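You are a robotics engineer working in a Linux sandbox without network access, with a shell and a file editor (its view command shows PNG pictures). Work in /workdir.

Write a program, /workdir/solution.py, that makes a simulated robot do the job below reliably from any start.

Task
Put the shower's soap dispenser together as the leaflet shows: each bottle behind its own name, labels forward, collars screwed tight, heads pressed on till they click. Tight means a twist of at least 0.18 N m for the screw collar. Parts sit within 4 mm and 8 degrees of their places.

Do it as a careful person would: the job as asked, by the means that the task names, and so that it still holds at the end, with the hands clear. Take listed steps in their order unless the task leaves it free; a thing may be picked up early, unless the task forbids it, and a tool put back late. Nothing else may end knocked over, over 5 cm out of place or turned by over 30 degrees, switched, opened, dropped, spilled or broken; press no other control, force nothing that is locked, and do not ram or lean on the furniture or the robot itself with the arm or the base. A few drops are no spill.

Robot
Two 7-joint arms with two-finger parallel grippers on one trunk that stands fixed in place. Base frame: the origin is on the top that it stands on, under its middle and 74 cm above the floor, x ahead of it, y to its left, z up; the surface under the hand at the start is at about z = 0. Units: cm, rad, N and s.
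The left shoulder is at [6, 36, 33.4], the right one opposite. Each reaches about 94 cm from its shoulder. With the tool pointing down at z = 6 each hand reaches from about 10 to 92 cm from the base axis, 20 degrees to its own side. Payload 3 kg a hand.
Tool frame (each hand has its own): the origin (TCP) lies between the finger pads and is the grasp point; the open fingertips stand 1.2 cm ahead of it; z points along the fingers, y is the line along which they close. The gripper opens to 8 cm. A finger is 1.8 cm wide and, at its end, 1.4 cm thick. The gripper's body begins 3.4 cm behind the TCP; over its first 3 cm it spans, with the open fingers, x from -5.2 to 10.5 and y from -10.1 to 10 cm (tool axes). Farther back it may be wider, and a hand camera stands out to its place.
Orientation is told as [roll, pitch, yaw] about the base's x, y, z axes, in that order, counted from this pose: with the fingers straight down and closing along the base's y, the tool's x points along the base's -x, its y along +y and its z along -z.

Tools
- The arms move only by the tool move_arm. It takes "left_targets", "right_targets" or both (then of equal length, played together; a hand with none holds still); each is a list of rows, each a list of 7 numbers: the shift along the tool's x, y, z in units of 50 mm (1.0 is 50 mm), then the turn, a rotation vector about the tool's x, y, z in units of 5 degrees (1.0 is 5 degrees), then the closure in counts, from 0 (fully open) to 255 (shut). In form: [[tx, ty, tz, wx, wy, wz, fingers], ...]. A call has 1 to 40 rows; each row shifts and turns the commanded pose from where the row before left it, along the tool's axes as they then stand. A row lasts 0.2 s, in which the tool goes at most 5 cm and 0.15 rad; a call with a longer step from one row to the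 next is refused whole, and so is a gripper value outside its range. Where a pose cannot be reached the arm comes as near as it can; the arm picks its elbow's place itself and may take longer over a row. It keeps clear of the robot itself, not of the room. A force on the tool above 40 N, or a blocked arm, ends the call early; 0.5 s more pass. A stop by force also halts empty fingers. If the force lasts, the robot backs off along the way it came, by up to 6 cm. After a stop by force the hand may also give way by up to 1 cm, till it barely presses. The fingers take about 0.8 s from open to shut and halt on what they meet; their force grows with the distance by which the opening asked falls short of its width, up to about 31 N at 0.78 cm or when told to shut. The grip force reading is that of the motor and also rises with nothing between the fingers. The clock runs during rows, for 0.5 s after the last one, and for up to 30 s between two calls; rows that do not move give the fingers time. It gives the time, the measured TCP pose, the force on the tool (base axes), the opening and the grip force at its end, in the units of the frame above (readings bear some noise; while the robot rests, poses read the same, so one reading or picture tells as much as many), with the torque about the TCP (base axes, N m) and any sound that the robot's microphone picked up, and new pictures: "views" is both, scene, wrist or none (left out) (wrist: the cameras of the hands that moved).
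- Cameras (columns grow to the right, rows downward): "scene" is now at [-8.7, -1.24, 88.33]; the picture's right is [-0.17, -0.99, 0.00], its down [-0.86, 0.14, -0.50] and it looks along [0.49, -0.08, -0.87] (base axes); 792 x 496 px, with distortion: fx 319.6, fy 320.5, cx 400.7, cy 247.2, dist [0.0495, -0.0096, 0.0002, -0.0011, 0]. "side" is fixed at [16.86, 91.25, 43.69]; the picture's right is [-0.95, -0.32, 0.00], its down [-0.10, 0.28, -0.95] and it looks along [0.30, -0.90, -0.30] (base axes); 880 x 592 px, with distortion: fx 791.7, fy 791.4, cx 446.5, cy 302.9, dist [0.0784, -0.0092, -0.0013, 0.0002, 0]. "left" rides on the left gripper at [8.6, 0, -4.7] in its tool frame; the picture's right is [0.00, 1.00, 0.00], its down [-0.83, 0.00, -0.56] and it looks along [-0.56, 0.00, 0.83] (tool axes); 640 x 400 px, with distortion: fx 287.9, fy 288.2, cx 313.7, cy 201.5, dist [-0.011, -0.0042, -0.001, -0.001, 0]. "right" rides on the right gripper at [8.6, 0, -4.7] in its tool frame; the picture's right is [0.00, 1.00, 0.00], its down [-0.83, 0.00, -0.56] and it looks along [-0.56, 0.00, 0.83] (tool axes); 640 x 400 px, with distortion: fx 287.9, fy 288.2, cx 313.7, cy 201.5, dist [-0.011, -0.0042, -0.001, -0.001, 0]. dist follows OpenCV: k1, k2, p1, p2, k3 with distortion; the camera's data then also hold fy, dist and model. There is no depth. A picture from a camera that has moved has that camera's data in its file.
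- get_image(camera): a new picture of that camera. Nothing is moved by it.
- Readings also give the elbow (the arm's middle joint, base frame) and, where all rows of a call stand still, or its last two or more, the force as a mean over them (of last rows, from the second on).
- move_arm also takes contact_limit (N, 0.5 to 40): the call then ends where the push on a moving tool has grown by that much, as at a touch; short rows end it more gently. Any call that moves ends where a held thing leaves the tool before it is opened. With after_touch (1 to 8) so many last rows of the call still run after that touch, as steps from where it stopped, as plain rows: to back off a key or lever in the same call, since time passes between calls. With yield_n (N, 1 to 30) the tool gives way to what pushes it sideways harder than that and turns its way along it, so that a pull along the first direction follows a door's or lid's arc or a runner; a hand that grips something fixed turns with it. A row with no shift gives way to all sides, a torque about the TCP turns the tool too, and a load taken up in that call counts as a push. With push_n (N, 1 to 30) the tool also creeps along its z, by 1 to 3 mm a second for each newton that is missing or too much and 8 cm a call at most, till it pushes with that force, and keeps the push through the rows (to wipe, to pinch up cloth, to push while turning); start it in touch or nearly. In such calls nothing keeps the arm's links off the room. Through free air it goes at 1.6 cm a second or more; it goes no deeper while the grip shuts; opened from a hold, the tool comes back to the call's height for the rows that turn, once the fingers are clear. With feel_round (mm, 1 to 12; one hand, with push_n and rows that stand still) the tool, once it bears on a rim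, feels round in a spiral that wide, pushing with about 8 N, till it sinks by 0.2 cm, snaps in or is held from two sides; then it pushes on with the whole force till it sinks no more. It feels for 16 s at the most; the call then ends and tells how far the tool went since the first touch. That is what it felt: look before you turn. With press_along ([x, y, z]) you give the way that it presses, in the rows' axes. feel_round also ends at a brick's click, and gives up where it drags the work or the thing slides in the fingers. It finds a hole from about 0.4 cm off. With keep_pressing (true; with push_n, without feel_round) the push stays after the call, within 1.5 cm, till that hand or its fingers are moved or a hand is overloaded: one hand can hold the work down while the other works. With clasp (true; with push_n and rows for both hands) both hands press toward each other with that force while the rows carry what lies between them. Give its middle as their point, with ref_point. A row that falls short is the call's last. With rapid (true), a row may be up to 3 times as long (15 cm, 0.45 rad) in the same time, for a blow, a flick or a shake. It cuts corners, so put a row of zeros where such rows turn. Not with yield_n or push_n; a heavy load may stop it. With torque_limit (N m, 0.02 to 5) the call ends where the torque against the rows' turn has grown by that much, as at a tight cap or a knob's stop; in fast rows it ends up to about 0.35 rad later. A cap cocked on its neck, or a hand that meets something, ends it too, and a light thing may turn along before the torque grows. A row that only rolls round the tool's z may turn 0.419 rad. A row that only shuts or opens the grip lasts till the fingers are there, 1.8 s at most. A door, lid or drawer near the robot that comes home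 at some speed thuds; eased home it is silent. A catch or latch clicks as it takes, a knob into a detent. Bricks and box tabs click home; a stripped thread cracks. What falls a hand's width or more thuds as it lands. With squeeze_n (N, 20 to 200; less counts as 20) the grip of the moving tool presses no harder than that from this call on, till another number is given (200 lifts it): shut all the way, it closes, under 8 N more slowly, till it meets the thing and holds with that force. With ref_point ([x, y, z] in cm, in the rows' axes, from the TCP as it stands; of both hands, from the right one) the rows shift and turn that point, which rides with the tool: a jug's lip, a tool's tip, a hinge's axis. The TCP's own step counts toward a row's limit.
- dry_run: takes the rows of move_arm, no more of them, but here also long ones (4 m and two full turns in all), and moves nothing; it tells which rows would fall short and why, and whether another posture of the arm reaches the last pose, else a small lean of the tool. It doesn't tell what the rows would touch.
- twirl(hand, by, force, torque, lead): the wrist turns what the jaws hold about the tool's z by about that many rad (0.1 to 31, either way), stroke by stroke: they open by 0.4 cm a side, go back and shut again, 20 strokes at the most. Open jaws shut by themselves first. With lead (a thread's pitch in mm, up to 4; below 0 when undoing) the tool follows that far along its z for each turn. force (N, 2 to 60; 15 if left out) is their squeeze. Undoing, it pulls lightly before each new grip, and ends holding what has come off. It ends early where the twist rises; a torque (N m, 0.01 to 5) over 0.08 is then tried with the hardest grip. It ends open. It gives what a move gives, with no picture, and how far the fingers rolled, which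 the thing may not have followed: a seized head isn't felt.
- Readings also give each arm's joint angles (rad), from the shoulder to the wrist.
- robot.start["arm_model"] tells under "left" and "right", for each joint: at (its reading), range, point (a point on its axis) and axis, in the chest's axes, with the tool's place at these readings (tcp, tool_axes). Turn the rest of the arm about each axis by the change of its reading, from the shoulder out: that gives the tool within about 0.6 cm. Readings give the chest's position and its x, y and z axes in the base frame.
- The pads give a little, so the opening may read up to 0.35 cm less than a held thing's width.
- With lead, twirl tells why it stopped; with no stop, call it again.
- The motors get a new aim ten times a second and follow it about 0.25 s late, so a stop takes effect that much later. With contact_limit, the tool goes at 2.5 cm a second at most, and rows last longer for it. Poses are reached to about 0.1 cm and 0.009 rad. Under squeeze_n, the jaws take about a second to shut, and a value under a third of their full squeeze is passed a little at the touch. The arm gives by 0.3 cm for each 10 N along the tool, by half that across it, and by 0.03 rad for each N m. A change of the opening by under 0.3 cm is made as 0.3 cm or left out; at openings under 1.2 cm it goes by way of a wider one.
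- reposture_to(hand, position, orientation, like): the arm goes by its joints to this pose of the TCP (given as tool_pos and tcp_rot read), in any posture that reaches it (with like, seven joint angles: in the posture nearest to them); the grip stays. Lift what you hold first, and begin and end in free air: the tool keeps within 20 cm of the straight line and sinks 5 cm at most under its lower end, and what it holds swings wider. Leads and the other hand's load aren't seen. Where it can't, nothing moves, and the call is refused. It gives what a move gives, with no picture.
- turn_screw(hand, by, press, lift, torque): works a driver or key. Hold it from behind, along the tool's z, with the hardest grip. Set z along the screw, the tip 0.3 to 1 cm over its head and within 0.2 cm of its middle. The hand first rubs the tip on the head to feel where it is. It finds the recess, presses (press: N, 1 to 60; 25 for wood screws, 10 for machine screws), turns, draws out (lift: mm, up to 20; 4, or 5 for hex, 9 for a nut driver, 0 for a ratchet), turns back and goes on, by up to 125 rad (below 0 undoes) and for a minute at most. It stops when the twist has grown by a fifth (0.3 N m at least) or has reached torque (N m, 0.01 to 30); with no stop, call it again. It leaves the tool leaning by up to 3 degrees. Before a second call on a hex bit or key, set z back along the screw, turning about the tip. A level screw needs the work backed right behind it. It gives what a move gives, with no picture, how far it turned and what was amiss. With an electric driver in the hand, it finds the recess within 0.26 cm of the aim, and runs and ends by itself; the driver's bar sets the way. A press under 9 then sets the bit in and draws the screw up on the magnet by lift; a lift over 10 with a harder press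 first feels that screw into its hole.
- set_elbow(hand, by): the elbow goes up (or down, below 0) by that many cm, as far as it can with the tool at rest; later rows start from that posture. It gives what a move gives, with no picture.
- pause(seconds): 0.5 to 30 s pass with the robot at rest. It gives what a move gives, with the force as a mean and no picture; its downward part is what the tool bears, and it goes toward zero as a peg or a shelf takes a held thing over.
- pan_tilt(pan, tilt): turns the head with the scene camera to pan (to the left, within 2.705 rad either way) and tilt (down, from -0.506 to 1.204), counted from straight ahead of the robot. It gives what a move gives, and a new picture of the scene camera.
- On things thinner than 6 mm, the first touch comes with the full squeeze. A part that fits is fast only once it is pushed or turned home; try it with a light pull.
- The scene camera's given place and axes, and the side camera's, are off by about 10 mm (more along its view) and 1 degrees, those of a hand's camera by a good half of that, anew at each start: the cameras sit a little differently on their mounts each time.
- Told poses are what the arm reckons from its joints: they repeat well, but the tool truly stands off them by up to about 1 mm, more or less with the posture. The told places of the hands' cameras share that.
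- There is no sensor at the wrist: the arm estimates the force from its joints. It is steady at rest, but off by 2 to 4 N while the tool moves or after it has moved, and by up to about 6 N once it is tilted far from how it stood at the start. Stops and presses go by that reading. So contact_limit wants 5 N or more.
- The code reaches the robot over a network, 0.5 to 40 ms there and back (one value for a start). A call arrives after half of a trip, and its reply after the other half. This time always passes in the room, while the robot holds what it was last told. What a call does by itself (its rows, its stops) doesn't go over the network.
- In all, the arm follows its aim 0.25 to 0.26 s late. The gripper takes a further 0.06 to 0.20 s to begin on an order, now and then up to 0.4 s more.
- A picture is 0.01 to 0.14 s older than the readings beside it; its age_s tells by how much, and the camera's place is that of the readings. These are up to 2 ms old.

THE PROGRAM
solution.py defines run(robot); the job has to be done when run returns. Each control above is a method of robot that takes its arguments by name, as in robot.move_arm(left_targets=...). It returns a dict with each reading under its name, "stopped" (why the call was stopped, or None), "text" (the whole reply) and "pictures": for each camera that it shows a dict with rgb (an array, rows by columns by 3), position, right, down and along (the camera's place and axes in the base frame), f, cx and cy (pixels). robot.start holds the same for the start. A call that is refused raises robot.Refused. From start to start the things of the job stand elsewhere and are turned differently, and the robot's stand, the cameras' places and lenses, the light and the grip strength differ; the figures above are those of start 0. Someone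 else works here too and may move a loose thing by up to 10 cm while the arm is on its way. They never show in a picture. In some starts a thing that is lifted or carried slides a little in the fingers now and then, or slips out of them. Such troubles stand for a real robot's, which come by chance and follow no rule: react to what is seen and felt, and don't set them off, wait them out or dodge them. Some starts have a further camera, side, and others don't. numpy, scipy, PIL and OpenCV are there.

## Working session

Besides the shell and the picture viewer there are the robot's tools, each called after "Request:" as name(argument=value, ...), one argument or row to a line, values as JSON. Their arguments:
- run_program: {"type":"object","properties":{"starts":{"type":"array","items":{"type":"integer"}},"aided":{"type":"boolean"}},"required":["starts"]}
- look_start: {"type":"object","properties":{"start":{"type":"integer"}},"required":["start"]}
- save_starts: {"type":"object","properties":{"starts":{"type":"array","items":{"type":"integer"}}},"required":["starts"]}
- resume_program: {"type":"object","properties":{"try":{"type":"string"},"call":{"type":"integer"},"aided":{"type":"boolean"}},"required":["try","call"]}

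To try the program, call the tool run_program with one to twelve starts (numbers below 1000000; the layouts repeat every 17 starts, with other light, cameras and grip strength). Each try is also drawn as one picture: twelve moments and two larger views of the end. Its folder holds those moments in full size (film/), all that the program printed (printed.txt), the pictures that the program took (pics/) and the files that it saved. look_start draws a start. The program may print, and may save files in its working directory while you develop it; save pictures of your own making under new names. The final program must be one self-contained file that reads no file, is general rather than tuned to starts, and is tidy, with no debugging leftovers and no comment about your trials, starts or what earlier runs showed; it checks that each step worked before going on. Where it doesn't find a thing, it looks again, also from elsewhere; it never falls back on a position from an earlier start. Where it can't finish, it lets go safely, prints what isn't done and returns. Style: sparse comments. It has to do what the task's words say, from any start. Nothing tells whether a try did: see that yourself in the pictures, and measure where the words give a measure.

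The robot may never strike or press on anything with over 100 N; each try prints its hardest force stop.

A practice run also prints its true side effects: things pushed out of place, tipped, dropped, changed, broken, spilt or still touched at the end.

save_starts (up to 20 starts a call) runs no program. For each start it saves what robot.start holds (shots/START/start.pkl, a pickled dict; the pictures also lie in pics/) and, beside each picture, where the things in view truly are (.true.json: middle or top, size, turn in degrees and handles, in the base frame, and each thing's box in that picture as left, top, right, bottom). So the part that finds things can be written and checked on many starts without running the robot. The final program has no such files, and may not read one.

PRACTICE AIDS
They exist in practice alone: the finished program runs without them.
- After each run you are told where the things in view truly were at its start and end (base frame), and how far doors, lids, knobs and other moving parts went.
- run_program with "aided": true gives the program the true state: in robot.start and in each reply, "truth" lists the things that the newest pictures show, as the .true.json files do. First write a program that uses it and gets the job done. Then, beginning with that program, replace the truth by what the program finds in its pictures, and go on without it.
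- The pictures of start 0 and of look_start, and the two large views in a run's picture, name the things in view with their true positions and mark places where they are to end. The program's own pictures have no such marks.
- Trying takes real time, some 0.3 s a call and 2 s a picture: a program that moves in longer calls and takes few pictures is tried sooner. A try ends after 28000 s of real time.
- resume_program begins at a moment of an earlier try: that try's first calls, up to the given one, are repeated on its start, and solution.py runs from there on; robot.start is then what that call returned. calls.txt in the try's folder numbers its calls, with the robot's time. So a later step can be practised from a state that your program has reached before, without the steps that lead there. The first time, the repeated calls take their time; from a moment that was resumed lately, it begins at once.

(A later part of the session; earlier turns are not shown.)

```bash
cd /workdir && cat mk.sh && wc -l dev/[a-e]_*.py && cat dev/a_*.py
```

```text
#!/bin/bash
# mk.sh [wrap args] = with logging wrapper; mk.sh final = clean
cd /workdir
cat dev/[a-e]_*.py > solution.py
if [ "$1" != final ]; then printf "\n\nimport sys; sys.path.insert(0,'/workdir/dev')\nimport dbg\nrun = dbg.wrap(globals(), $1)\n" >> solution.py; fi
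python -m py_compile solution.py && wc -l solution.py
  338 dev/a_model.py
  501 dev/b_motion.py
  256 dev/c_vision.py
  275 dev/d_scene.py
  419 dev/e_job.py
 1789 total
"""Puts the shower's soap dispenser together: tray, bottles, dip pumps, collars, heads."""
from collections import namedtuple
from functools import cache
from itertools import permutations, product

import cv2
import numpy as np
from scipy.ndimage import maximum_filter
from scipy.spatial.transform import Rotation

# ---------------------------------------------------------------- poses (cm, degrees)

DOWN = np.diag([-1.0, 1.0, -1.0, 1.0])
UP = np.array([0.0, 0.0, 1.0])


def frame(x=0.0, y=0.0, z=0.0, yaw=0.0, pitch=0.0, roll=0.0):
    T = np.eye(4)
    T[:3, :3] = Rotation.from_euler("xyz", [roll, pitch, yaw], degrees=True).as_matrix()
    T[:3, 3] = x, y, z
    return T


def pointing(x, y, z, yaw=0.0, lean=0.0):
    """Tool pose with the fingers down, leaning about their closing line away from the camera."""
    return frame(x, y, z, yaw) @ DOWN @ frame(pitch=lean)


def twist(v):
    T = np.eye(4)
    T[:3, :3] = Rotation.from_rotvec(v[3:]).as_matrix()
    T[:3, 3] = v[:3]
    return T


def shifted(T, by):
    T = np.array(T)
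    T[..., :3, 3] += by
    return T


def raised(T, dz):
    return shifted(T, dz * UP)


def carry(T, points):
    return points @ T[:3, :3].T + T[:3, 3]


def carry_all(poses, points):
    return np.asarray(points) @ poses[:, :3, :3].transpose(0, 2, 1) + poses[:, None, :3, 3]


def inv(T):
    return np.linalg.inv(T)


def yaw_of(T):
    return np.degrees(np.arctan2(T[1, 0], T[0, 0]))


def tilt_of(T):
    return np.degrees(np.arccos(np.clip(T[2, 2], -1, 1)))


def on_side(T):
    return abs(T[2, 2]) < 0.45


def apart(A, B):
    """Distance and angle between two poses."""
    turn = Rotation.from_matrix(A[:3, :3].T @ B[:3, :3]).magnitude()
    return np.linalg.norm(A[:3, 3] - B[:3, 3]), np.degrees(turn)


def between(A, B, step):
    distance, angle = apart(A, B)
    parts = np.linspace(0, 1, max(int(np.ceil(max(distance / step, angle / 7.0))), 1) + 1)
    turn = Rotation.from_matrix(A[:3, :3].T @ B[:3, :3]).as_rotvec()
    return np.array([shifted(A @ twist(np.r_[0, 0, 0, f * turn]), f * (B - A)[:3, 3]) for f in parts])


def unit(v):
    return v / np.maximum(np.linalg.norm(v, axis=-1, keepdims=True), 1e-9)


# ---------------------------------------------------------------- shapes

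# A tint weighs the logs of red, green, blue, the least and the most of them, so that a shape stands out.
PALE, DULL, BLACK = (0, 0, 0, 1.0, -0.6), (0, 0, 0, -1.0, 0.6), (0, 0, 0, 0.45, -1.0)
DARK, WOOD = (-0.33, -0.34, -0.33, 0, 0), (0, 2.3, -1.8, 0, 0)
COLOURS = {"green": (-0.7, 1.0, -0.3, 0, 0), "orange": (0.7, 0, -0.7, 0, 0), "blue": (-0.8, 0, 0.8, 0, 0)}


class Block:
    """A box with rounded upright edges and bevelled faces, or with no height a mark on a face.

    It shows only within that range, and if lying is given, only when the thing does or does not lie on its side."""

    def __init__(self, sx, sy, z0, z1, tint=None, x=0.0, y=0.0, radius=0.0, bevel=0.0, base=None, within=99.0, lying=None):
        self.half = np.array([sx, sy, z1 - z0]) / 2
        self.pose = (np.eye(4) if base is None else base) @ frame(x, y, (z0 + z1) / 2)
        self.radius, self.tint, self.solid, self.within, self.lying = radius, tint, z1 > z0, within, lying
        angles = np.radians(np.arange(5.625, 360, 11.25))
        rim = np.c_[np.cos(angles), np.sin(angles)]
        rings = []
        for inset, z in ((bevel, self.half[2]), (0.0, self.half[2] - bevel)):
            r = max(radius - inset, 0.0)
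            ring = np.sign(rim) * (self.half[:2] - inset - r) + r * rim
            rings += [np.c_[ring, np.full(len(ring), side * z)] for side in (1, -1)]
        self.corners = carry(self.pose, np.unique(np.vstack(rings).round(4), axis=0))
        self.tips = carry(self.pose, self.half * (UP[None] if radius > 0.5 else list(product((1, -1), (1, -1), [1]))))

    def distance(self, T, points):
        d = np.abs(carry(inv(T @ self.pose), points)) - self.half
        x, y = d[..., 0] + self.radius, d[..., 1] + self.radius
        flat = np.hypot(np.maximum(x, 0), np.maximum(y, 0)) + np.minimum(np.maximum(x, y), 0) - self.radius
        z = d[..., 2]
        return np.hypot(np.maximum(flat, 0), np.maximum(z, 0)) + np.minimum(np.maximum(flat, z), 0)

    def hides(self, T, points, eye, margin):
        back, rays = inv(T @ self.pose), unit(eye - points)
        start, way = carry(back, points), rays @ back[:3, :3].T + 1e-9
        a, b = (-self.half - margin - start) / way, (self.half + margin - start) / way
        enter, leave = np.maximum(np.minimum(a, b).max(1), 0.45 + margin), np.maximum(a, b).min(1)
        hit = (enter < leave) & (enter < np.linalg.norm(eye - points, axis=1))
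        if self.radius > 0.4 and hit.any():
            along = np.linspace(enter[hit], leave[hit], 7)[..., None]
            hit[hit] = self.distance(T, points[hit] + along * rays[hit]).min(0) < margin
        return hit

    def skin(self, step=1.5):
        axes = [np.linspace(-h, h, int(np.ceil(2 * h / step)) + 1) for h in self.half]
        grid = np.stack(np.meshgrid(*axes), -1).reshape(-1, 3)
        return carry(self.pose, grid[(np.abs(grid) > self.half - 1e-6).any(1)])


def disc(diameter, z0, z1, tint=None, **more):
    return Block(diameter, diameter, z0, z1, tint, radius=diameter / 2, **more)


def bottle_shape(tint):
    return [Block(5.0, 5.0, 0.0, 10.4, tint, radius=0.35, bevel=0.25), disc(2.36, 10.4, 12.2, tint),
            disc(1.7, 12.2, 12.2, DARK)]


def label_shape(tint):
    return [Block(3.92, 5.16, 0.0, 0.0, (*np.negative(tint[:3]), 0.3, 0), base=frame(y=-2.5, z=6.38, roll=90))]


# Each thing's front is its -y side.
WELLS = [(-7.8, 2.81), (0.0, 2.81), (7.8, 2.81)]
SLOT_Y = -3.42
BOARD, UNDERSIDE, SPOUT = frame(y=-9.2, z=0.1, roll=60), frame(roll=180), frame(z=1.68, roll=90)
SHAPES = {
    "caddy": [Block(24.0, 13.0, 0.0, 3.6, PALE, radius=0.33, bevel=0.12), Block(20.2, 4.03, 3.55, 3.55, DARK, y=SLOT_Y)]
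    + [Block(5.15, 5.15, 3.5, 3.5, DARK, x, y) for x, y in WELLS],
    "tray": [Block(20.0, 3.8, 0.0, 2.1, BLACK, radius=0.4, bevel=0.13), Block(19.5, 3.3, 2.05, 2.05, DARK, within=17.0)],
    "pump": [disc(0.55, -10.8, -3.0, PALE), disc(1.4, -2.6, 0.0, PALE), disc(2.3, 0.0, 0.2, PALE),
             disc(1.28, 0.2, 1.3, PALE), disc(1.12, 1.3, 3.25, PALE), disc(0.62, 3.25, 4.0, PALE)],
    "collar": [disc(3.35, 0.0, 1.9, PALE, lying=True), disc(3.32, 1.9, 1.9, PALE, lying=False),
               disc(1.4, 1.9, 1.9, DULL, lying=False), disc(3.32, 0.0, 0.0, PALE, base=UNDERSIDE, lying=False),
               disc(2.65, 0.0, 0.0, DULL, base=UNDERSIDE, lying=False)],
    "head": [disc(2.16, 0.0, 2.11, BLACK, bevel=0.08), disc(0.6, 0.9, 3.45, BLACK, base=SPOUT),
             disc(0.6, -0.1, 0.69, BLACK, base=SPOUT @ frame(z=3.45, roll=55))],
    "stand": [Block(20.0, 4.4, 11.4, 12.2, WOOD), Block(20.0, 8.0, 0.0, 1.0, WOOD),
              Block(1.0, 4.4, 1.0, 11.4, x=-9.5), Block(1.0, 4.4, 1.0, 11.4, x=9.5)],
    "leaflet": [Block(42.0, 30.2, -0.3, 0.3, PALE, y=15.1, base=BOARD), Block(42.0, 19.3, 0.0, 0.4),
                Block(34.0, 9.0, 0.0, 16.0, y=4.8)],
}
TILTS = {"bottle": (0, 25, 45, 68, 90, 110), "pump": (40, 65, 85, 105), "tray": (0, 90, 180),
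         "collar": (0, 45, 90, 110, 180, 225), "head": (0, 180)}
CADDY_TOP, HOLES = 3.6, [frame(x, 0.0, 12.2) for x in (-6.0, 0.0, 6.0)]
TRAY_Z, BOTTLE_Z, PUMP_Z = 2.8, 1.0, 13.2
COLLAR_START, COLLAR_END, THREAD_LEAD = 12.7, 11.75, 0.3
HEAD_START, HEAD_END = 17.0, 16.45

TABLE = (-4.0, 77.0, -62.0, 58.0)
FIXTURES = [disc(9.6, 0, 8), Block(22, 6, 7, 11, x=-3.5), Block(14, 6, 11, 95, x=-5)]
WALL = Block(20, 400, 0, 200, x=10)
for side in (36, -36):
    FIXTURES += [disc(14, 0, 12, x=6, y=side), disc(12.6, 12, 39, x=6, y=side), Block(20, 19.5, 0, 2.5, x=-2, y=side),
                 Block(16, 16, 0, 12, x=-2, y=side)]

PALM = [Block(5.6, 20.2, -10.5, -3.5), Block(2.6, 4.4, -9.0, -3.9, x=-3.9), Block(3.8, 3.6, -7.6, -3.4, x=8.7),
        Block(5.0, 2.0, -10.5, -6.0, x=5.0), Block(2.0, 7.0, -13.5, -10.5, y=7.0), Block(2.0, 7.0, -13.5, -10.5, y=-7.0)]
PALM_SKIN = np.vstack([block.skin(1.4) for block in PALM])


def fingers(width):
    return [Block(sx, sy, z0, z1, y=side * (width / 2 + gap + sy / 2)) for side in (1, -1)
            for sx, sy, gap, z0, z1 in ((1.8, 1.45, 0.0, -0.9, 1.2), (2.1, 2.0, 0.5, -3.5, -0.9))]


class Thing:
    """A thing rides with its base (the caddy, the stand or an arm), if it has one. With no pose, it is lost."""

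    def __init__(self, kind, colour=None):
        self.kind, self.colour, self.base, self.place, self.haunts = kind, colour, None, None, []
        self.shape = {"bottle": bottle_shape, "label": label_shape}[kind](COLOURS[colour]) if colour else SHAPES[kind]
        self.name = f"{colour} {kind}" if colour else kind
        self.corners = np.vstack([block.corners for block in self.shape])
        self.skin = np.vstack([block.skin() for block in self.shape if block.solid] or [self.corners])

    @property
    def pose(self):
        if self.base is None or self.place is None:
            return self.place
        return None if self.base.pose is None else self.base.pose @ self.place

    @property
    def fallen(self):
        return bool(tilt_of(self.pose) > 12)

    def set(self, pose, base=None):
        self.base, self.place = base, pose if base is None else inv(base.pose) @ pose

    def pivot(self, pose):
        """A level frame to turn the thing about."""
        return frame(*(carry(pose, self.shape[0].pose[:3, 3]) if tilt_of(pose) > 1 else pose[:3, 3]))

    def floor(self, pose):
        return carry(pose, self.corners)[:, 2].min()

    def resting(self, turn):
        """Its pose when it touches the table at the origin, turned so."""
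        middle = (self.corners.min(0) + self.corners.max(0)) / 2
        return shifted(turn, -carry(turn, middle) * [1, 1, 0] - self.floor(turn) * UP)

    def lies(self):
        """The ways in which it may come to rest on the table, or lean on something."""
        turns = [frame(roll=tilt) for tilt in TILTS.get(self.kind, [0])]
        turns += [frame(pitch=side * 90) @ frame(yaw=side * 11) for side in (1, -1) if self.kind == "head"]
        return [self.resting(turn) for turn in turns]

    def solids(self):
        pose = self.pose
        return [] if pose is None else [(block, pose) for block in self.shape if block.solid]


def clearance(points, radii, solids):
    """The least gap between each set of balls (sets, balls, 3) and the solids."""
    least = np.full(len(points), 99.0)
    low, high = points.min(1) - 12, points.max(1) + 12
    for block, T in solids:
        corners = carry(T, block.corners)
        near = ((low < corners.max(0)) & (high > corners.min(0))).all(1)
        if near.any():
            least[near] = np.minimum(least[near], (block.distance(T, points[near]) - radii).min(1))
    return least


def hidden(points, eye, solids, margin=0.1):
    out = np.zeros(len(points), bool)
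    for block, T in solids:
        out |= block.hides(T, points, eye, margin)
    return out


# ---------------------------------------------------------------- kinematics

class Chain:
    """An arm's joints, from the robot's own arm model."""

    def __init__(self, start, name):
        model = start["arm_model"][name]
        chest = np.eye(4)
        chest[:3, :3], chest[:3, 3] = np.array(start["chest axes"]).T, start["chest position"]
        self.at = np.array(model["at"])
        self.low, self.high = np.array(model["range"]).T
        self.points = carry(chest, np.array(model["point"]))
        self.axes = unit(np.array(model["axis"]) @ chest[:3, :3].T)
        self.tool = np.eye(4)
        self.tool[:3, :3] = Rotation.from_matrix(np.array(model["tool_axes"]).T).as_matrix()
        self.tool[:3, 3] = model["tcp"]
        self.tool = chest @ self.tool
        self.cross = np.cross(self.axes[:, None], np.eye(3)).transpose(0, 2, 1)

    def forward(self, q):
        turn = (q - self.at)[..., None, None]
        spins = np.eye(3) + np.sin(turn) * self.cross + (1 - np.cos(turn)) * (self.cross @ self.cross)
        R, t = np.broadcast_to(np.eye(3), (len(q), 3, 3)), np.zeros((len(q), 3))
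        points, axes = [], []
        for j in range(7):
            points.append(R @ self.points[j] + t)
            axes.append(R @ self.axes[j])
            R = R @ spins[:, j]
            t = points[-1] - R @ self.points[j]
        tool = np.tile(np.eye(4), (len(q), 1, 1))
        tool[:, :3, :3], tool[:, :3, 3] = R @ self.tool[:3, :3], R @ self.tool[:3, 3] + t
        return np.stack(points, 1), np.stack(axes, 1), tool

    def guess(self, goals, swivel=0.0, wrist=0.0):
        way = goals[:, :3, 3] - 12 * goals[:, :3, 2] - self.points[0]
        q = np.tile([0.0, 0.2, swivel, 2.7 if wrist else 2.2, wrist, 0.3 if wrist else 0.85, 0.0], (len(goals), 1))
        q[:, 0] = np.arctan2(way[:, 1], way[:, 0]) * np.sign(self.axes[0, 2]) - swivel
        _, axes, tool = self.forward(q)
        have, want = tool[:, :3, 1], goals[:, :3, 1]
        roll = np.arctan2((np.cross(have, want) * axes[:, 6]).sum(1), (have * want).sum(1))
        middle = (self.low[6] + self.high[6]) / 2
        q[:, 6] = middle + (roll - middle + np.pi) % (2 * np.pi) - np.pi
        return q

    def solve(self, goals, seed, rounds=24):
        """Postures near the seed that reach the goals, and their strain (infinite if out of reach)."""
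        q = np.array(np.broadcast_to(seed, (len(goals), 7)))
        ease = np.array([0.0, 0.0, 0.4, 0.0, 0.3, 0.0, 0.0])
        for _ in range(rounds):
            points, axes, tool = self.forward(q)
            turn = Rotation.from_matrix(goals[:, :3, :3] @ tool[:, :3, :3].transpose(0, 2, 1)).as_rotvec()
            error = np.c_[goals[:, :3, 3] - tool[:, :3, 3], 30 * turn]
            J = np.concatenate([np.cross(axes, tool[:, None, :3, 3] - points), 30 * axes], 2)
            over = q - np.clip(q, self.low + 0.22, self.high - 0.22)
            stiff = 12.0 * (over != 0)
            H = J @ J.transpose(0, 2, 1) + (ease + stiff + 1.5)[..., None] * np.eye(7)
            step = np.linalg.solve(H, J @ error[..., None] - (ease * q + stiff * over)[..., None])[..., 0]
            q = q + step / np.maximum(1, np.abs(step).max(1, keepdims=True) / 0.35)
        spare = np.minimum(q - self.low, self.high - q).min(1)
        strain = 0.5 * (q[:, 2] ** 2 + q[:, 4] ** 2) + 40 * np.maximum(0.3 - spare, 0) ** 2
        strain += 6 * np.maximum(0.95 - q[:, 3], 0) + 25 * np.clip(0.4 - q[:, 5], 0, 0.6) ** 2
        good = (np.linalg.norm(error, axis=1) < 0.25) & (spare > 0.05) & (q[:, 3] > 0.62)
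        return q, np.where(good, strain, np.inf)

    def balls(self, q, whole=False):
        """Balls that cover the arm from the elbow to the hand's flange, or else the whole of it."""
        p, a, tool = self.forward(q)
        tcp, along = tool[:, :3, 3], tool[:, :3, 2]
        shoulder, elbow, wrist = p[:, 1], p[:, 3], p[:, 5]
        fore = a[:, 4] * np.sign(((wrist - elbow) * a[:, 4]).sum(1, keepdims=True))
        balls = [(tcp - d * along, r) for d, r in ((14.0, 5.0), (18.0, 5.0), (22.0, 5.0), (25.5, 4.8))]
        balls += [(carry_all(tool, [[x, y, -13.5]])[:, 0], 3.0) for x, y in ((-4.4, 4.4), (-4.4, -4.4))]
        balls += [(wrist - d * fore + s * a[:, 5], 5.2) for d, s in ((0, 0), (0, 6.5), (0, -6.5), (8, 4), (8, -4))]
        balls += [(wrist - d * fore, 6.5) for d in (15, 22, 29)] + [(elbow + s * a[:, 3], 6.2) for s in (5, -5)]
        if whole:
            balls += [(shoulder + s * a[:, 1] - d * UP, 6.0) for s, d in ((7, 0), (-7, 0), (4, 8), (-4, 8))]
            balls += [(shoulder + f * (elbow - shoulder), 7.5) for f in (0.25, 0.5, 0.75)]
            balls += [(carry_all(tool, [spot])[:, 0], 4.5) for spot in ((0, 7.3, -7), (0, -7.3, -7), (7.3, 0, -6), (0, 0, -3))]
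        return np.stack([b[0] for b in balls], 1), np.array([b[1] for b in balls])
```

```bash
cd /workdir && cat dev/b_*.py
```

```text
# ---------------------------------------------------------------- moving

MOUNT = frame(8.57, 0.0, -4.81, pitch=-34.23) @ frame(yaw=90)
TOUCH, GIVE = 6.0, 0.03
HEIGHTS = {"leaflet": 27.0, "bottle": 13.5, "tray": 6.0, "collar": 6.0, "head": 6.0}
CRUISES = (0, 14, 18, 22, 26, 30, 35, 40, 46, 52)
SEEDS = [(0.0, 0.0), (0.7, 0.0), (-0.7, 0.0), (0.0, 1.3), (0.0, -1.3)]


class Stuck(Exception):
    """The job cannot go on."""


class Slipped(Exception):
    """A step has failed, and has to be begun again."""


def crowding(gap):
    return np.where(gap > 0, 1 / (np.abs(gap) + 0.3) - 0.3, np.inf)


def vantages(target, distance, yaws, leans):
    """Tool poses from which the hand's camera looks at the target."""
    poses = np.array([pointing(0, 0, 0, yaw, lean) for yaw, lean in product(yaws, leans)])
    cameras = poses @ MOUNT
    return shifted(poses, np.asarray(target) - distance * cameras[:, :3, 2] - cameras[:, :3, 3])


class Rig:
    """The robot, its latest readings and what is known of the room."""

    def __init__(self, robot):
        self.robot, self.reading, self.things, self.last_seen = robot, robot.start, [], {}
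        self.clicks, self.knocks = 0, 0
        self.wall = find_wall([View(picture) for camera, picture in robot.start["pictures"].items() if camera != "side"])
        self.arms = [Arm(self, "left", 1), Arm(self, "right", -1)]

    def call(self, control, **arguments):
        reply = getattr(self.robot, control)(**arguments)
        if "left_tool_pos" in reply:
            self.reading = reply
        self.clicks += "snap" in str(reply.get("heard"))
        if "passed its limit" in str(reply.get("stopped")):
            self.knocks += 1
            if self.knocks > 2:
                raise Stuck("the arm keeps meeting something that has not been seen")
        return reply

    def solids(self, *but):
        fixed = [(block, np.eye(4)) for block in FIXTURES] + [(WALL, frame(self.wall))]
        return fixed + [solid for thing in self.things if thing not in but for solid in thing.solids()]

    def loose(self, *but):
        return [thing for thing in self.things if thing.base is None and thing.place is not None and thing not in but]

    def lose(self, thing):
        self.last_seen[thing] = thing.pose
        thing.set(None)

    def unknown_height(self):
        """How high the things may reach whose places are not known."""
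        return max([HEIGHTS.get(thing.kind, 18.6) for thing in self.things if thing.pose is None], default=0.0)

    def obstacles(self, *but):
        height = self.unknown_height()
        return self.solids(*but) + [(Block(84, 125, 0, height, x=40), np.eye(4))] * (height > 0)

    def other(self, arm):
        return self.arms[arm is self.arms[0]]


class Arm:
    def __init__(self, rig, name, side):
        self.rig, self.name, self.chain = rig, name, Chain(rig.robot.start, name)
        self.closure, self.setbacks = 0, []
        self.load, self.load_width, self.fix = None, 0.0, np.eye(4)
        self.home = pointing(20.0, side * 88.0, 45.0, side * 75.0)
        self.home_posture = self.chain.solve(self.home[None], self.chain.guess(self.home[None]))[0][0]

    def read(self, key):
        return self.rig.reading[f"{self.name}_{key}"]

    @property
    def pose(self):
        roll, pitch, yaw = np.degrees(self.read("tcp_rot"))
        return frame(*self.read("tool_pos"), yaw, pitch, roll) @ DOWN

    @property
    def joints(self):
        return np.array(self.read("joint angles"))

    @property
    def width(self):
        return self.read("width")

    def hand_gaps(self, poses, width, solids, loaded=False):
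        blocks = PALM + fingers(width)
        skin = [PALM_SKIN] + [block.skin(0.9) for block in fingers(width)]
        if loaded and self.load:
            skin.append(carry(self.load.place, self.load.skin))
        hand = carry_all(poses, np.vstack(skin))
        tips = carry_all(inv(poses), np.vstack([carry(T, block.tips) for block, T in solids]))
        return np.min([clearance(hand, 0.0, solids), 10 * (hand[..., 2].min(1) - 0.1),
                       clearance(tips, 0.0, [(block, np.eye(4)) for block in blocks])], 0)

    def arm_gaps(self, postures, solids, other_posture):
        balls, radii = self.chain.balls(postures)
        own, own_radii = self.chain.balls(postures, whole=True)
        theirs, their_radii = self.rig.other(self).chain.balls(other_posture[None], whole=True)
        to_other = np.linalg.norm(own[:, :, None] - theirs, axis=-1) - own_radii[:, None] - their_radii
        return np.min([clearance(balls, radii, solids), to_other.min((1, 2)) - 3, (balls[..., 2] - radii).min(1)], 0)

    def aloft(self, T, height, slope=0.5):
        """Poses taken up to that height, toward where the arm is at ease and away from the head's post."""
        rise = np.maximum(height - T[..., 2, 3:], 0.0)
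        way = (T[..., :3, 3] - 12 * T[..., :3, 2] - self.chain.points[0]) * [1, 1, 0]
        radius = np.linalg.norm(way, axis=-1, keepdims=True)
        spare = np.clip(radius, 36, min(self.rig.wall - 18, 66)) - radius
        ahead = np.clip(22 - np.linalg.norm(T[..., :2, 3], axis=-1, keepdims=True), 0, slope * rise)
        return shifted(T, rise * UP + ahead * (1, 0, 0) + unit(way) * np.clip(spare, -slope * rise, slope * rise))

    def rate(self, poses, width, solids, rise=0.0, height=0.0, least=0.2):
        """The cost of each pose, reached from a height and straight down at last, and the posture to start in."""
        near = raised(poses, rise)
        top, parked = self.aloft(near, height), self.rig.other(self).home_posture
        path = [raised(poses, z) for z in np.linspace(0, rise, int(np.ceil(rise / 3.5)) + 1)]
        path += [near + f * (top - near) for f in (0.3, 0.65, 1.0) if (top != near).any()]
        room = np.where(np.linalg.norm(poses[:, :3, 3] - self.chain.points[1], axis=1) < 97, least + 3.0, 0.0)
        for stage in path:
            ok = room > least
            if ok.any():
                room[ok] = np.minimum(room[ok], self.hand_gaps(stage[ok], width, solids))
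        costs, postures = np.full(len(poses), np.inf), np.zeros((len(poses), 7))
        for seed in SEEDS:
            left = np.flatnonzero((room > least) & (costs > 0.8))
            if len(left):
                q, cost, gap = self.chain.guess(poses[left], *seed), 0.0, least + 3.0
                for stage, rounds in ((poses, 22), (near, 8), (top, 8)):
                    q, strain = self.chain.solve(stage[left], q, rounds)
                    cost, gap = cost + strain / 2, np.minimum(gap, self.arm_gaps(q, solids, parked))
                cost = cost + crowding(gap - least)
                better = cost < costs[left] - 0.05
                costs[left[better]], postures[left[better]] = cost[better], q[better]
        for failed in self.setbacks:
            costs += 6 * np.exp(-((poses - failed)[:, :3] ** 2 * [2, 2, 2, 0.05]).sum((1, 2)))
        return costs + crowding(room - least), postures

    def rows(self, path):
        steps = inv(path[:-1]) @ path[1:]
        turns = Rotation.from_matrix(steps[:, :3, :3]).as_rotvec(degrees=True)
        return [[*row, self.closure] for row in (np.c_[steps[:, :3, 3], turns] / 5).tolist()]

    def send(self, rows, **options):
        return self.rig.call("move_arm", **{f"{self.name}_targets": rows}, **options)

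    def still(self, count):
        return count * [[0.0] * 6 + [self.closure]]

    def look(self):
        reply = self.send(self.still(2), views="wrist")
        self.check_load()
        return View(reply["pictures"][self.name], self)

    def arrive(self, goal, reply):
        self.check_load(reply)
        distance, angle = apart(goal, self.pose)
        return not reply["stopped"] and distance < 0.7 and angle < 3

    def check_load(self, reply=None):
        if self.load and (self.width < self.load_width / 2 or reply and "left the tool" in str(reply["stopped"])):
            thing, self.load = self.load, None
            self.rig.lose(thing)
            self.grip(self.load_width + RELEASE)
            raise Slipped(f"the {thing.name} has slipped out of the {self.name} hand")

    def line(self, goal, step=4.0, **options):
        rows = self.rows(between(self.pose, goal, step))
        for first in range(0, len(rows), 40):
            reply = self.send(rows[first:first + 40], **options)
            if reply["stopped"]:
                break
        return self.arrive(goal, reply)

    def approach(self, goal):
        """Go straight there; slowly and ready to stop where the hand passes close by something."""
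        gaps = self.hand_gaps(between(self.pose, goal, 1.0), self.width, self.rig.solids(self.load))
        return self.line(goal, 2.5) if gaps.min() > 0.8 else self.line(goal, 0.5, contact_limit=2 * TOUCH)

    def rise(self, height, step=3.0):
        return self.line(raised(self.pose, height), step)

    def lower(self, depth, step=0.5):
        """Go down gently; True if nothing was met."""
        return self.line(raised(self.pose, -depth), step, contact_limit=TOUCH)

    def push(self, depth):
        """Aim that much lower, whatever is met."""
        self.check_load(self.send(self.rows(between(self.pose, raised(self.pose, -depth), 0.2))))

    def can_reach(self, *goals):
        rows = [row for a, b in zip((self.pose, *goals), goals) for row in self.rows(between(a, b, 4.0))]
        if len(rows) > 40:
            rows = self.rows(np.array([self.pose, *goals]))
        return "fall short" not in self.rig.call("dry_run", **{f"{self.name}_targets": rows})["text"]

    def grip(self, width):
        self.closure = int(round(np.clip(255 * (1 - width / 8.0), 0, 255)))
        self.send(self.still(1))

    def route(self, goal, posture, lowest):
        """The lowest clear way, if there is any: straight up, across by the joints, straight down."""
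        solids, other, routes = self.rig.obstacles(self.load), self.rig.other(self).joints, []
        for slope, height in product((0.5, 1.5), [height for height in CRUISES if height >= min(lowest, CRUISES[-1])]):
            ends = np.array([self.aloft(self.pose, height, slope), self.aloft(goal, height, slope)])
            (first, last), strain = self.chain.solve(ends, np.array([self.joints, posture]))
            if ends[0, 2, 3] < self.pose[2, 3] + 0.3:
                first, strain[0] = self.joints, 0.0
            if np.isfinite(strain).all():
                legs = np.vstack([np.linspace(self.pose, ends[0], 7)[1:], np.linspace(goal, ends[1], 7)[1:]])
                seeds = np.vstack([np.linspace(self.joints, first, 7)[1:], np.linspace(posture, last, 7)[1:]])
                swing = np.linspace(first, last, 31)
                parts = ((self.chain.forward(swing)[2], swing), (legs, self.chain.solve(legs, seeds, 6)[0]))
                gaps = [min(self.hand_gaps(tools, self.width, solids, True).min(), self.arm_gaps(q, solids, other).min() + 0.7)
                        for tools, q in parts]
                routes.append((min(gaps[0], 3.6 + 4 * min(gaps[1] - 0.5, 0)), height, ends, swing))
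                if routes[-1][0] > 3.5:
                    break
        return max([route for route in routes if route[0] > 0.8], key=lambda route: route[0], default=[0])[1:]

    def swing(self, postures, goal):
        """Follow the postures in stretches that are nearly straight, so that the arm takes no other way."""
        tools = self.chain.forward(postures)[2]
        places, middle = tools[:, :3, 3], len(postures) // 2
        bow = np.linalg.norm(places - np.linspace(places[0], places[-1], len(places)), axis=1).max()
        if middle > 3 and (bow > 15 or places[:, 2].min() < places[[0, -1], 2].min() - 3.5):
            return self.swing(postures[:middle + 1], tools[middle]) and self.swing(postures[middle:], goal)
        turn = Rotation.from_matrix((goal @ DOWN)[:3, :3]).as_euler("xyz")
        try:
            reply = self.rig.call("reposture_to", hand=self.name, position=goal[:3, 3].tolist(),
                                  orientation=turn.tolist(), like=postures[-1].tolist())
        except self.rig.robot.Refused:
            return False
        return self.arrive(goal, reply)

    def back_off(self):
        """Go straight up till the hand, and what it holds, is clear of the things."""
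        poses = np.array([raised(self.pose, height) for height in range(16)])
        gaps = self.hand_gaps(poses, self.width, self.rig.solids(self.load), True)
        height = np.minimum(gaps, 1.0).argmax()
        if height:
            self.rise(height, 1.5)

    def sidestep(self, needed):
        """Get out of a spot with less room than is needed, by a short move to where there is more."""
        ways = [np.zeros(3)] + [frame(yaw=yaw)[:3, :3] @ (4.0, 0.0, up) for yaw in ROUND for up in (0.5, 3.0)]
        poses, solids = np.array([shifted(self.pose, way) for way in ways]), self.rig.solids(self.load)
        postures, strain = self.chain.solve(poses, self.joints)
        gaps = np.minimum(self.hand_gaps(poses, self.width, solids, True),
                          self.arm_gaps(postures, solids, self.rig.other(self).joints))
        merits = np.minimum(gaps, 6) - np.minimum(strain, 20) / 4
        return merits[0] < min(needed, merits.max()) and self.line(poses[merits.argmax()], 0.5, contact_limit=2 * TOUCH)

    def travel(self, goal, posture):
        self.rig.other(self).park()
        self.cross(goal, posture)

    def surface(self):
        """Come up from among things whose places are not known."""
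        skin = np.vstack([PALM_SKIN, [0, 0, 1.5]] + ([carry(self.load.place, self.load.skin)] if self.load else []))
        lack = self.rig.unknown_height() + 3 - carry(self.pose, skin)[:, 2].min()
        if self.rig.unknown_height() and lack > 0:
            self.line(self.aloft(self.pose, self.pose[2, 3] + lack), 3.0)

    def cross(self, goal, posture):
        """Where the arm will not swing across, it tries from higher up, and at last goes by a straight line."""
        self.surface()
        lowest = 0
        for last_try in (False, False, False, True):
            way = self.route(goal, posture, lowest)
            if not way and self.sidestep(1.0):
                continue
            if not way:
                raise Slipped(f"no clear way for the {self.name} arm")
            lowest, (first, last), postures = way
            if apart(first, self.pose)[0] > 0.3 and not self.line(first):
                self.sidestep(6.0)
                continue
            if last_try or np.abs(postures[-1] - self.joints).max() < 0.25:
                there = self.can_reach(last) and self.line(last)
            elif np.abs(postures[0] - self.joints).max() > 0.7:
                continue
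            else:
                there = self.swing(postures, last)
            if there and (apart(last, goal)[0] < 0.01 or self.approach(goal)):
                return
            lowest = self.pose[2, 3] + 6
        raise Slipped(f"the {self.name} hand did not get where it was to go")

    def visit(self, poses, extra=0.0):
        """Go to the easiest of these poses, if any can be had."""
        costs, postures = self.rate(poses, 8.0, self.rig.obstacles(self.load), least=2.0)
        costs = costs + extra + 0.15 * np.abs(postures - self.joints).sum(1)
        for best in np.argsort(costs)[:3]:
            if np.isfinite(costs[best]):
                try:
                    self.travel(poses[best], postures[best])
                    return True
                except Slipped as trouble:
                    print(trouble)
        return False

    def park(self):
        if apart(self.pose, self.home)[0] > 8:
            self.cross(self.home, self.home_posture)


# ---------------------------------------------------------------- choosing a grasp

# How far a thing is lifted straight up when taken, and lowered straight down into its place.
LIFT = {"tray": 4.0, "bottle": 7.0, "pump": 13.0, "collar": 3.5, "head": 3.5}
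ENTRY = {"tray": 2.6, "bottle": 4.4, "pump": 12.3, "collar": 5.8, "head": 1.8}
RELEASE, RETREAT, HOVER, SHOVE = 1.0, 6.0, 15.0, 8.0
ANY_TURN, ROUND, LEANS = range(0, 360, 15), np.arange(0, 360, 30), (0, 15, 30, 45, -15, -30)
# The tilts at which a thing may be let go on the table. A small one tips the rest of the way by itself.
TIPPED = (0, 15, 30, 45, 90, 100, 110, 180)
STOPS = {"tray": (0,), "bottle": (0, 90), "pump": (85,), "collar": TIPPED, "head": TIPPED}
Grasps = namedtuple("Grasps", "tools widths costs alike firm leftover")
Plan = namedtuple("Plan", "cost arm grasp width posture direct stop")


@cache
def grasps(kind, fallen):
    """Tool poses in the thing's frame. Those that hold it alike, by its symmetry, share a number.

    leftover is the tilt that remains when the hand has turned it as far as the table lets it."""
    if kind == "tray":
        groups = [([(x, 0, 2.3, 0), (-x, 0, 2.3, 180)], 3.8, cost) for x, cost in ((-3, 0), (-5, 1), (0, 4), (3, 5))]
    elif kind == "bottle":
        heights = (9.6, 8.0, 5.5, 3.0, 1.3) if fallen else (9.6, 10.3)
        groups = [([(0, 0, z, yaw)], 5.0, abs(z - 9.6)) for z in heights for yaw in (0, 90, 180, 270)]
    elif kind == "head":
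        z = 1.1 if fallen else 1.5
        groups = [([(0, 0, z, 90 + off)], 2.15, abs(abs(off) - 15) / 40) for off in (0, 15, -15, 30, -30)]
        groups += [([(0, 0, z, 270 + off)], 2.15, 0.5 + abs(off) / 15) for off in (0, 15, -15, 30, -30)]
        groups += [([(0, -1.53, z + 0.2, yaw + off)], 5.2, 2 + abs(off) / 10) for off in (0, 10, -10) for yaw in (0, 180)]
    else:
        z, width = (2.4, 1.12) if kind == "pump" else (0.95 if fallen else 1.7, 3.35)
        groups = [([(0, 0, z, yaw) for yaw in ANY_TURN], width, 0.0)]
    leans, rows = range(-180, 180, 9) if fallen else LEANS, []
    for number, (lean, (spots, width, cost)) in enumerate(product(leans, groups)):
        for x, y, z, yaw in spots:
            height = z + HOLES[0][2, 3] * (kind == "pump")
            leftover = max(0, lean - min(53 + 4 * height, 90), -lean - min(18 + 5 * height, 58))
            strain = (min(abs(lean), 75) / (50 if fallen else 20 if lean > 0 else 12)) ** 2
            rows.append((pointing(x, y, z, yaw, lean), width, cost + strain, number, y == 0, leftover))
    return Grasps(*(np.array(column) for column in zip(*rows)))


def widening(thing):
    """By how much the fingers open beyond the thing's width to take it."""
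    return 1.2 if thing.fallen else 2.2


def tools_at(thing, pose):
    """The grasps of the thing at that pose, lifted where the fingertips would meet what it rests on."""
    tools = pose @ grasps(thing.kind, thing.fallen).tools
    tips = tools[:, 2, 3] + 1.2 * tools[:, 2, 2] - 0.9 * np.abs(tools[:, 2, 0])
    return shifted(tools, np.clip(thing.floor(pose) + 0.28 - tips, 0, 0.9)[:, None] * UP)


class Planner:
    def __init__(self, rig):
        self.rig = rig

    def options(self, thing, pose, taking, *but):
        """For each arm, the cost and the hovering posture of each grasp of the thing at that pose."""
        every, others, tools = grasps(thing.kind, thing.fallen), self.rig.solids(thing, *but), tools_at(thing, pose)
        solids = others + [(block, pose) for block in thing.shape if block.solid]
        rise, play = (LIFT[thing.kind], widening(thing)) if taking else (max(ENTRY[thing.kind], RETREAT), RELEASE)
        skin, usable, found = carry(pose, thing.skin)[::3], (every.firm | taking) & (tools[:, 2, 2] < -0.45), []
        for arm in self.rig.arms:
            cost, postures = np.full(len(tools), np.inf), np.zeros((len(tools), 7))
            for width in set(every.widths[usable]):
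                some = usable & (every.widths == width)
                cost[some], postures[some] = arm.rate(tools[some], width + play, solids, rise, HOVER)
            eyes = arm.aloft(raised(tools, rise), HOVER) if taking else raised(tools, ENTRY[thing.kind])
            for i in np.flatnonzero(np.isfinite(cost)):
                cost[i] += 3 * hidden(skin, (eyes[i] @ MOUNT)[:3, 3], others).mean() ** 2
            found.append((cost, postures))
        return found

    def match(self, thing, takes, puts, stop=None):
        """The best grasp for both taking and putting; stop is where the thing then stands, short of its goal."""
        every, plans = grasps(thing.kind, thing.fallen), []
        i, j = np.nonzero(every.alike[:, None] == every.alike)
        for arm, (take, first), (put, last) in zip(self.rig.arms, takes, puts):
            total = (take + every.costs)[i] + put[j] + 0.12 * np.abs(first[i] - last[j]).sum(1)
            a, b = i[total.argmin()], j[total.argmin()]
            grasp = inv(thing.pose) @ tools_at(thing, thing.pose)[a]
            end = None if stop is None else stop @ every.tools[b] @ inv(every.tools[a])
            plans.append(Plan(total.min(), arm, grasp, every.widths[a], first[a], stop is None, end))
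        return min(plans, key=lambda plan: plan.cost)

    def free_spots(self, thing):
        """Places on the table with room for the thing and a hand, and by how much each falls short of the best."""
        spots = np.array([(x, y, 2.0) for x in range(22, 60, 3) for y in range(-45, 46, 3)])
        room = clearance(spots[:, None], 0.0, self.rig.solids(thing)) - np.abs(thing.skin[:, :2]).max()
        merit = np.minimum(room, 11) - 0.12 * np.abs(spots[:, 1]) - 0.1 * np.abs(spots[:, 0] - 38)
        chosen = []
        for i in np.argsort(-merit):
            if room[i] > 2 and all(np.linalg.norm(spots[i, :2] - spot) > 9 for spot, _ in chosen):
                chosen.append((spots[i, :2], merit.max() - merit[i]))
        return chosen[:6]

    def detour(self, thing, takes, puts=None):
        """The way to a free spot on the table, at the cost of going on from there to the goal, if there is one."""
        if thing.fallen:
            ends = [(6 + grasps(thing.kind, True).leftover / 4, postures) for _, postures in takes]
            return self.match(thing, takes, ends)._replace(direct=False)
        plans = [self.match(thing, takes, takes)._replace(cost=np.inf)]
        for spot, _ in self.free_spots(thing) * (thing.kind != "pump"):
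            for yaw in range(0, {"tray": 180, "collar": 1}.get(thing.kind, 360), 60):
                stop = frame(*spot, 0.0, yaw)
                there = self.options(thing, stop, True)
                plan = self.match(thing, takes, there, stop)
                plans.append(plan._replace(cost=plan.cost + 2 + (self.match(thing, there, puts).cost if puts else 0)))
            if min(plan.cost for plan in plans) < (np.inf if puts else 9):
                break
        return min(plans, key=lambda plan: plan.cost)

    def plan(self, things, goal):
        """The easiest of these like things to take to the goal (with none: to stand on a free spot), and the way."""
        plans, tried = [], []
        for thing in sorted(things, key=lambda thing: thing.fallen):
            takes = self.options(thing, thing.pose, True)
            stand_up_first = goal is None or thing.fallen and thing.kind in ("collar", "head")
            puts = None if stand_up_first else self.options(thing, goal, False)
            plans.append((self.match(thing, takes, puts) if puts else self.detour(thing, takes), thing))
            tried.append((self.match(thing, takes, takes).cost, thing, takes, puts))
            if plans[-1][0].cost < 4.5:
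                break
        _, thing, takes, puts = min(tried, key=lambda entry: entry[0])
        if puts and min(plan.cost for plan, _ in plans) > 10:
            plans.append((self.detour(thing, takes, puts), thing))
        plan, thing = min(plans, key=lambda entry: entry[0].cost)
        return thing, plan

    def hindrance(self, thing):
        """The nearest of the loose things but for which a hand could take the thing, if there is one."""
        near = sorted((other for other in self.rig.loose(thing) if other.kind in LIFT),
                      key=lambda other: apart(other.pose, thing.pose)[0])
        for count in range(1, min(len(near), 3) + 1):
            takes = self.options(thing, thing.pose, True, *near[:count])
            if np.isfinite(self.match(thing, takes, takes).cost):
                return near[count - 1]

    def shove(self, thing):
        """How shut fingertips best move a thing out to where there is room: from behind it, or else on its top."""
        skin, others, plan = carry(thing.pose, thing.skin), self.rig.solids(thing), (np.inf,)
        middle = carry(thing.pose, thing.shape[thing.kind == "pump"].pose[:3, 3])

        def beyond(way, gap):
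            line = middle + np.outer(np.arange(0, 16, 0.1), way)
            return line[(clearance(line[:, None], 0.0, thing.solids()) > gap).argmax()]

        turns = np.array([pointing(0, 0, 0, yaw, lean) @ frame(z=-1.2) for yaw in ANY_TURN for lean in LEANS])
        skimming = shifted(turns, (thing.floor(thing.pose) + 0.3 + 0.9 * np.abs(turns[:, 2, :1])) * UP)
        paths = np.array([np.outer(np.linspace(0.5, SHOVE, 5), frame(yaw=heading)[:3, 0]) for heading in ANY_TURN])
        rooms = np.array([clearance(skin + path[:, None], 0.0, others) for path in paths])
        merits = 2 * np.minimum(rooms[:, -1], 6) + 20 * np.minimum(rooms.min(1), 0)
        merits -= 0.4 * np.linalg.norm((middle + paths[:, -1] - (42, 0, 0)) * (1, 0.3, 0), axis=1)
        best = np.argsort(-merits)[:8]
        choices = [(shifted(turns, beyond(UP, 0.0) - 0.7 * UP), others, best, 12.0)]
        choices += [(shifted(skimming, beyond(-unit(paths[k, -1]), gap) * (1, 1, 0)), self.rig.solids(), [k], gap - 2)
                    for gap, k in product((2.0, 3.5), best)]
        for arm, (tools, solids, headings, extra) in product(self.rig.arms, choices):
            costs, postures = arm.rate(tools, 0.0, solids, RETREAT, HOVER, least=0.1)
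            costs += extra + 10 * (1 + tools[:, 2, 2])
            for i, k in product(np.argsort(costs)[:4], headings):
                if costs[i] - merits[k] < plan[0]:
                    onward = arm.rate(np.array([shifted(tools[i], step) for step in paths[k]]), 0.0, others, least=0.3)[0]
                    rival = costs[i] + onward.max() - merits[k], arm, tools[i], postures[i], paths[k, -1]
                    plan = rival if rival[0] < plan[0] else plan
        return plan[1:]

    def rests(self, thing, stop):
        """Poses on free spots at which the held thing may be let go, and their costs."""
        closing, skin = unit(inv(thing.place)[:3, 1] * [1, 1, 0]), np.vstack([PALM_SKIN, fingers(1.0)[0].corners])
        rests, solids = [(stop, -9.0)] * (stop is not None), self.rig.solids(thing)
        for tilt in {side * tilt for tilt in STOPS[thing.kind] for side in (1, -1)}:
            lie = thing.resting(twist(np.r_[0, 0, 0, np.radians(tilt) * closing]))
            tool = lie @ inv(thing.place)
            drop = max(0.4 - carry(tool, skin)[:, 2].min(), 0.0)
            if drop < 1.5 and tool[2, 2] < (0.1 if tool[2, 3] > 5 else -0.4):
                rests += [(frame(*spot, drop, yaw) @ lie, abs(tilt) / 4 + 3 * drop + lack)
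                          for spot, lack in self.free_spots(thing) for yaw in ANY_TURN[::2]]
        # What has to be laid down is easiest to take again with its top toward the robot.
        return [(pose, cost + 2 * pose[0, 2]) for pose, cost in rests
                if clearance(carry(pose, thing.skin)[None], 0.0, solids)[0] > 1]
```

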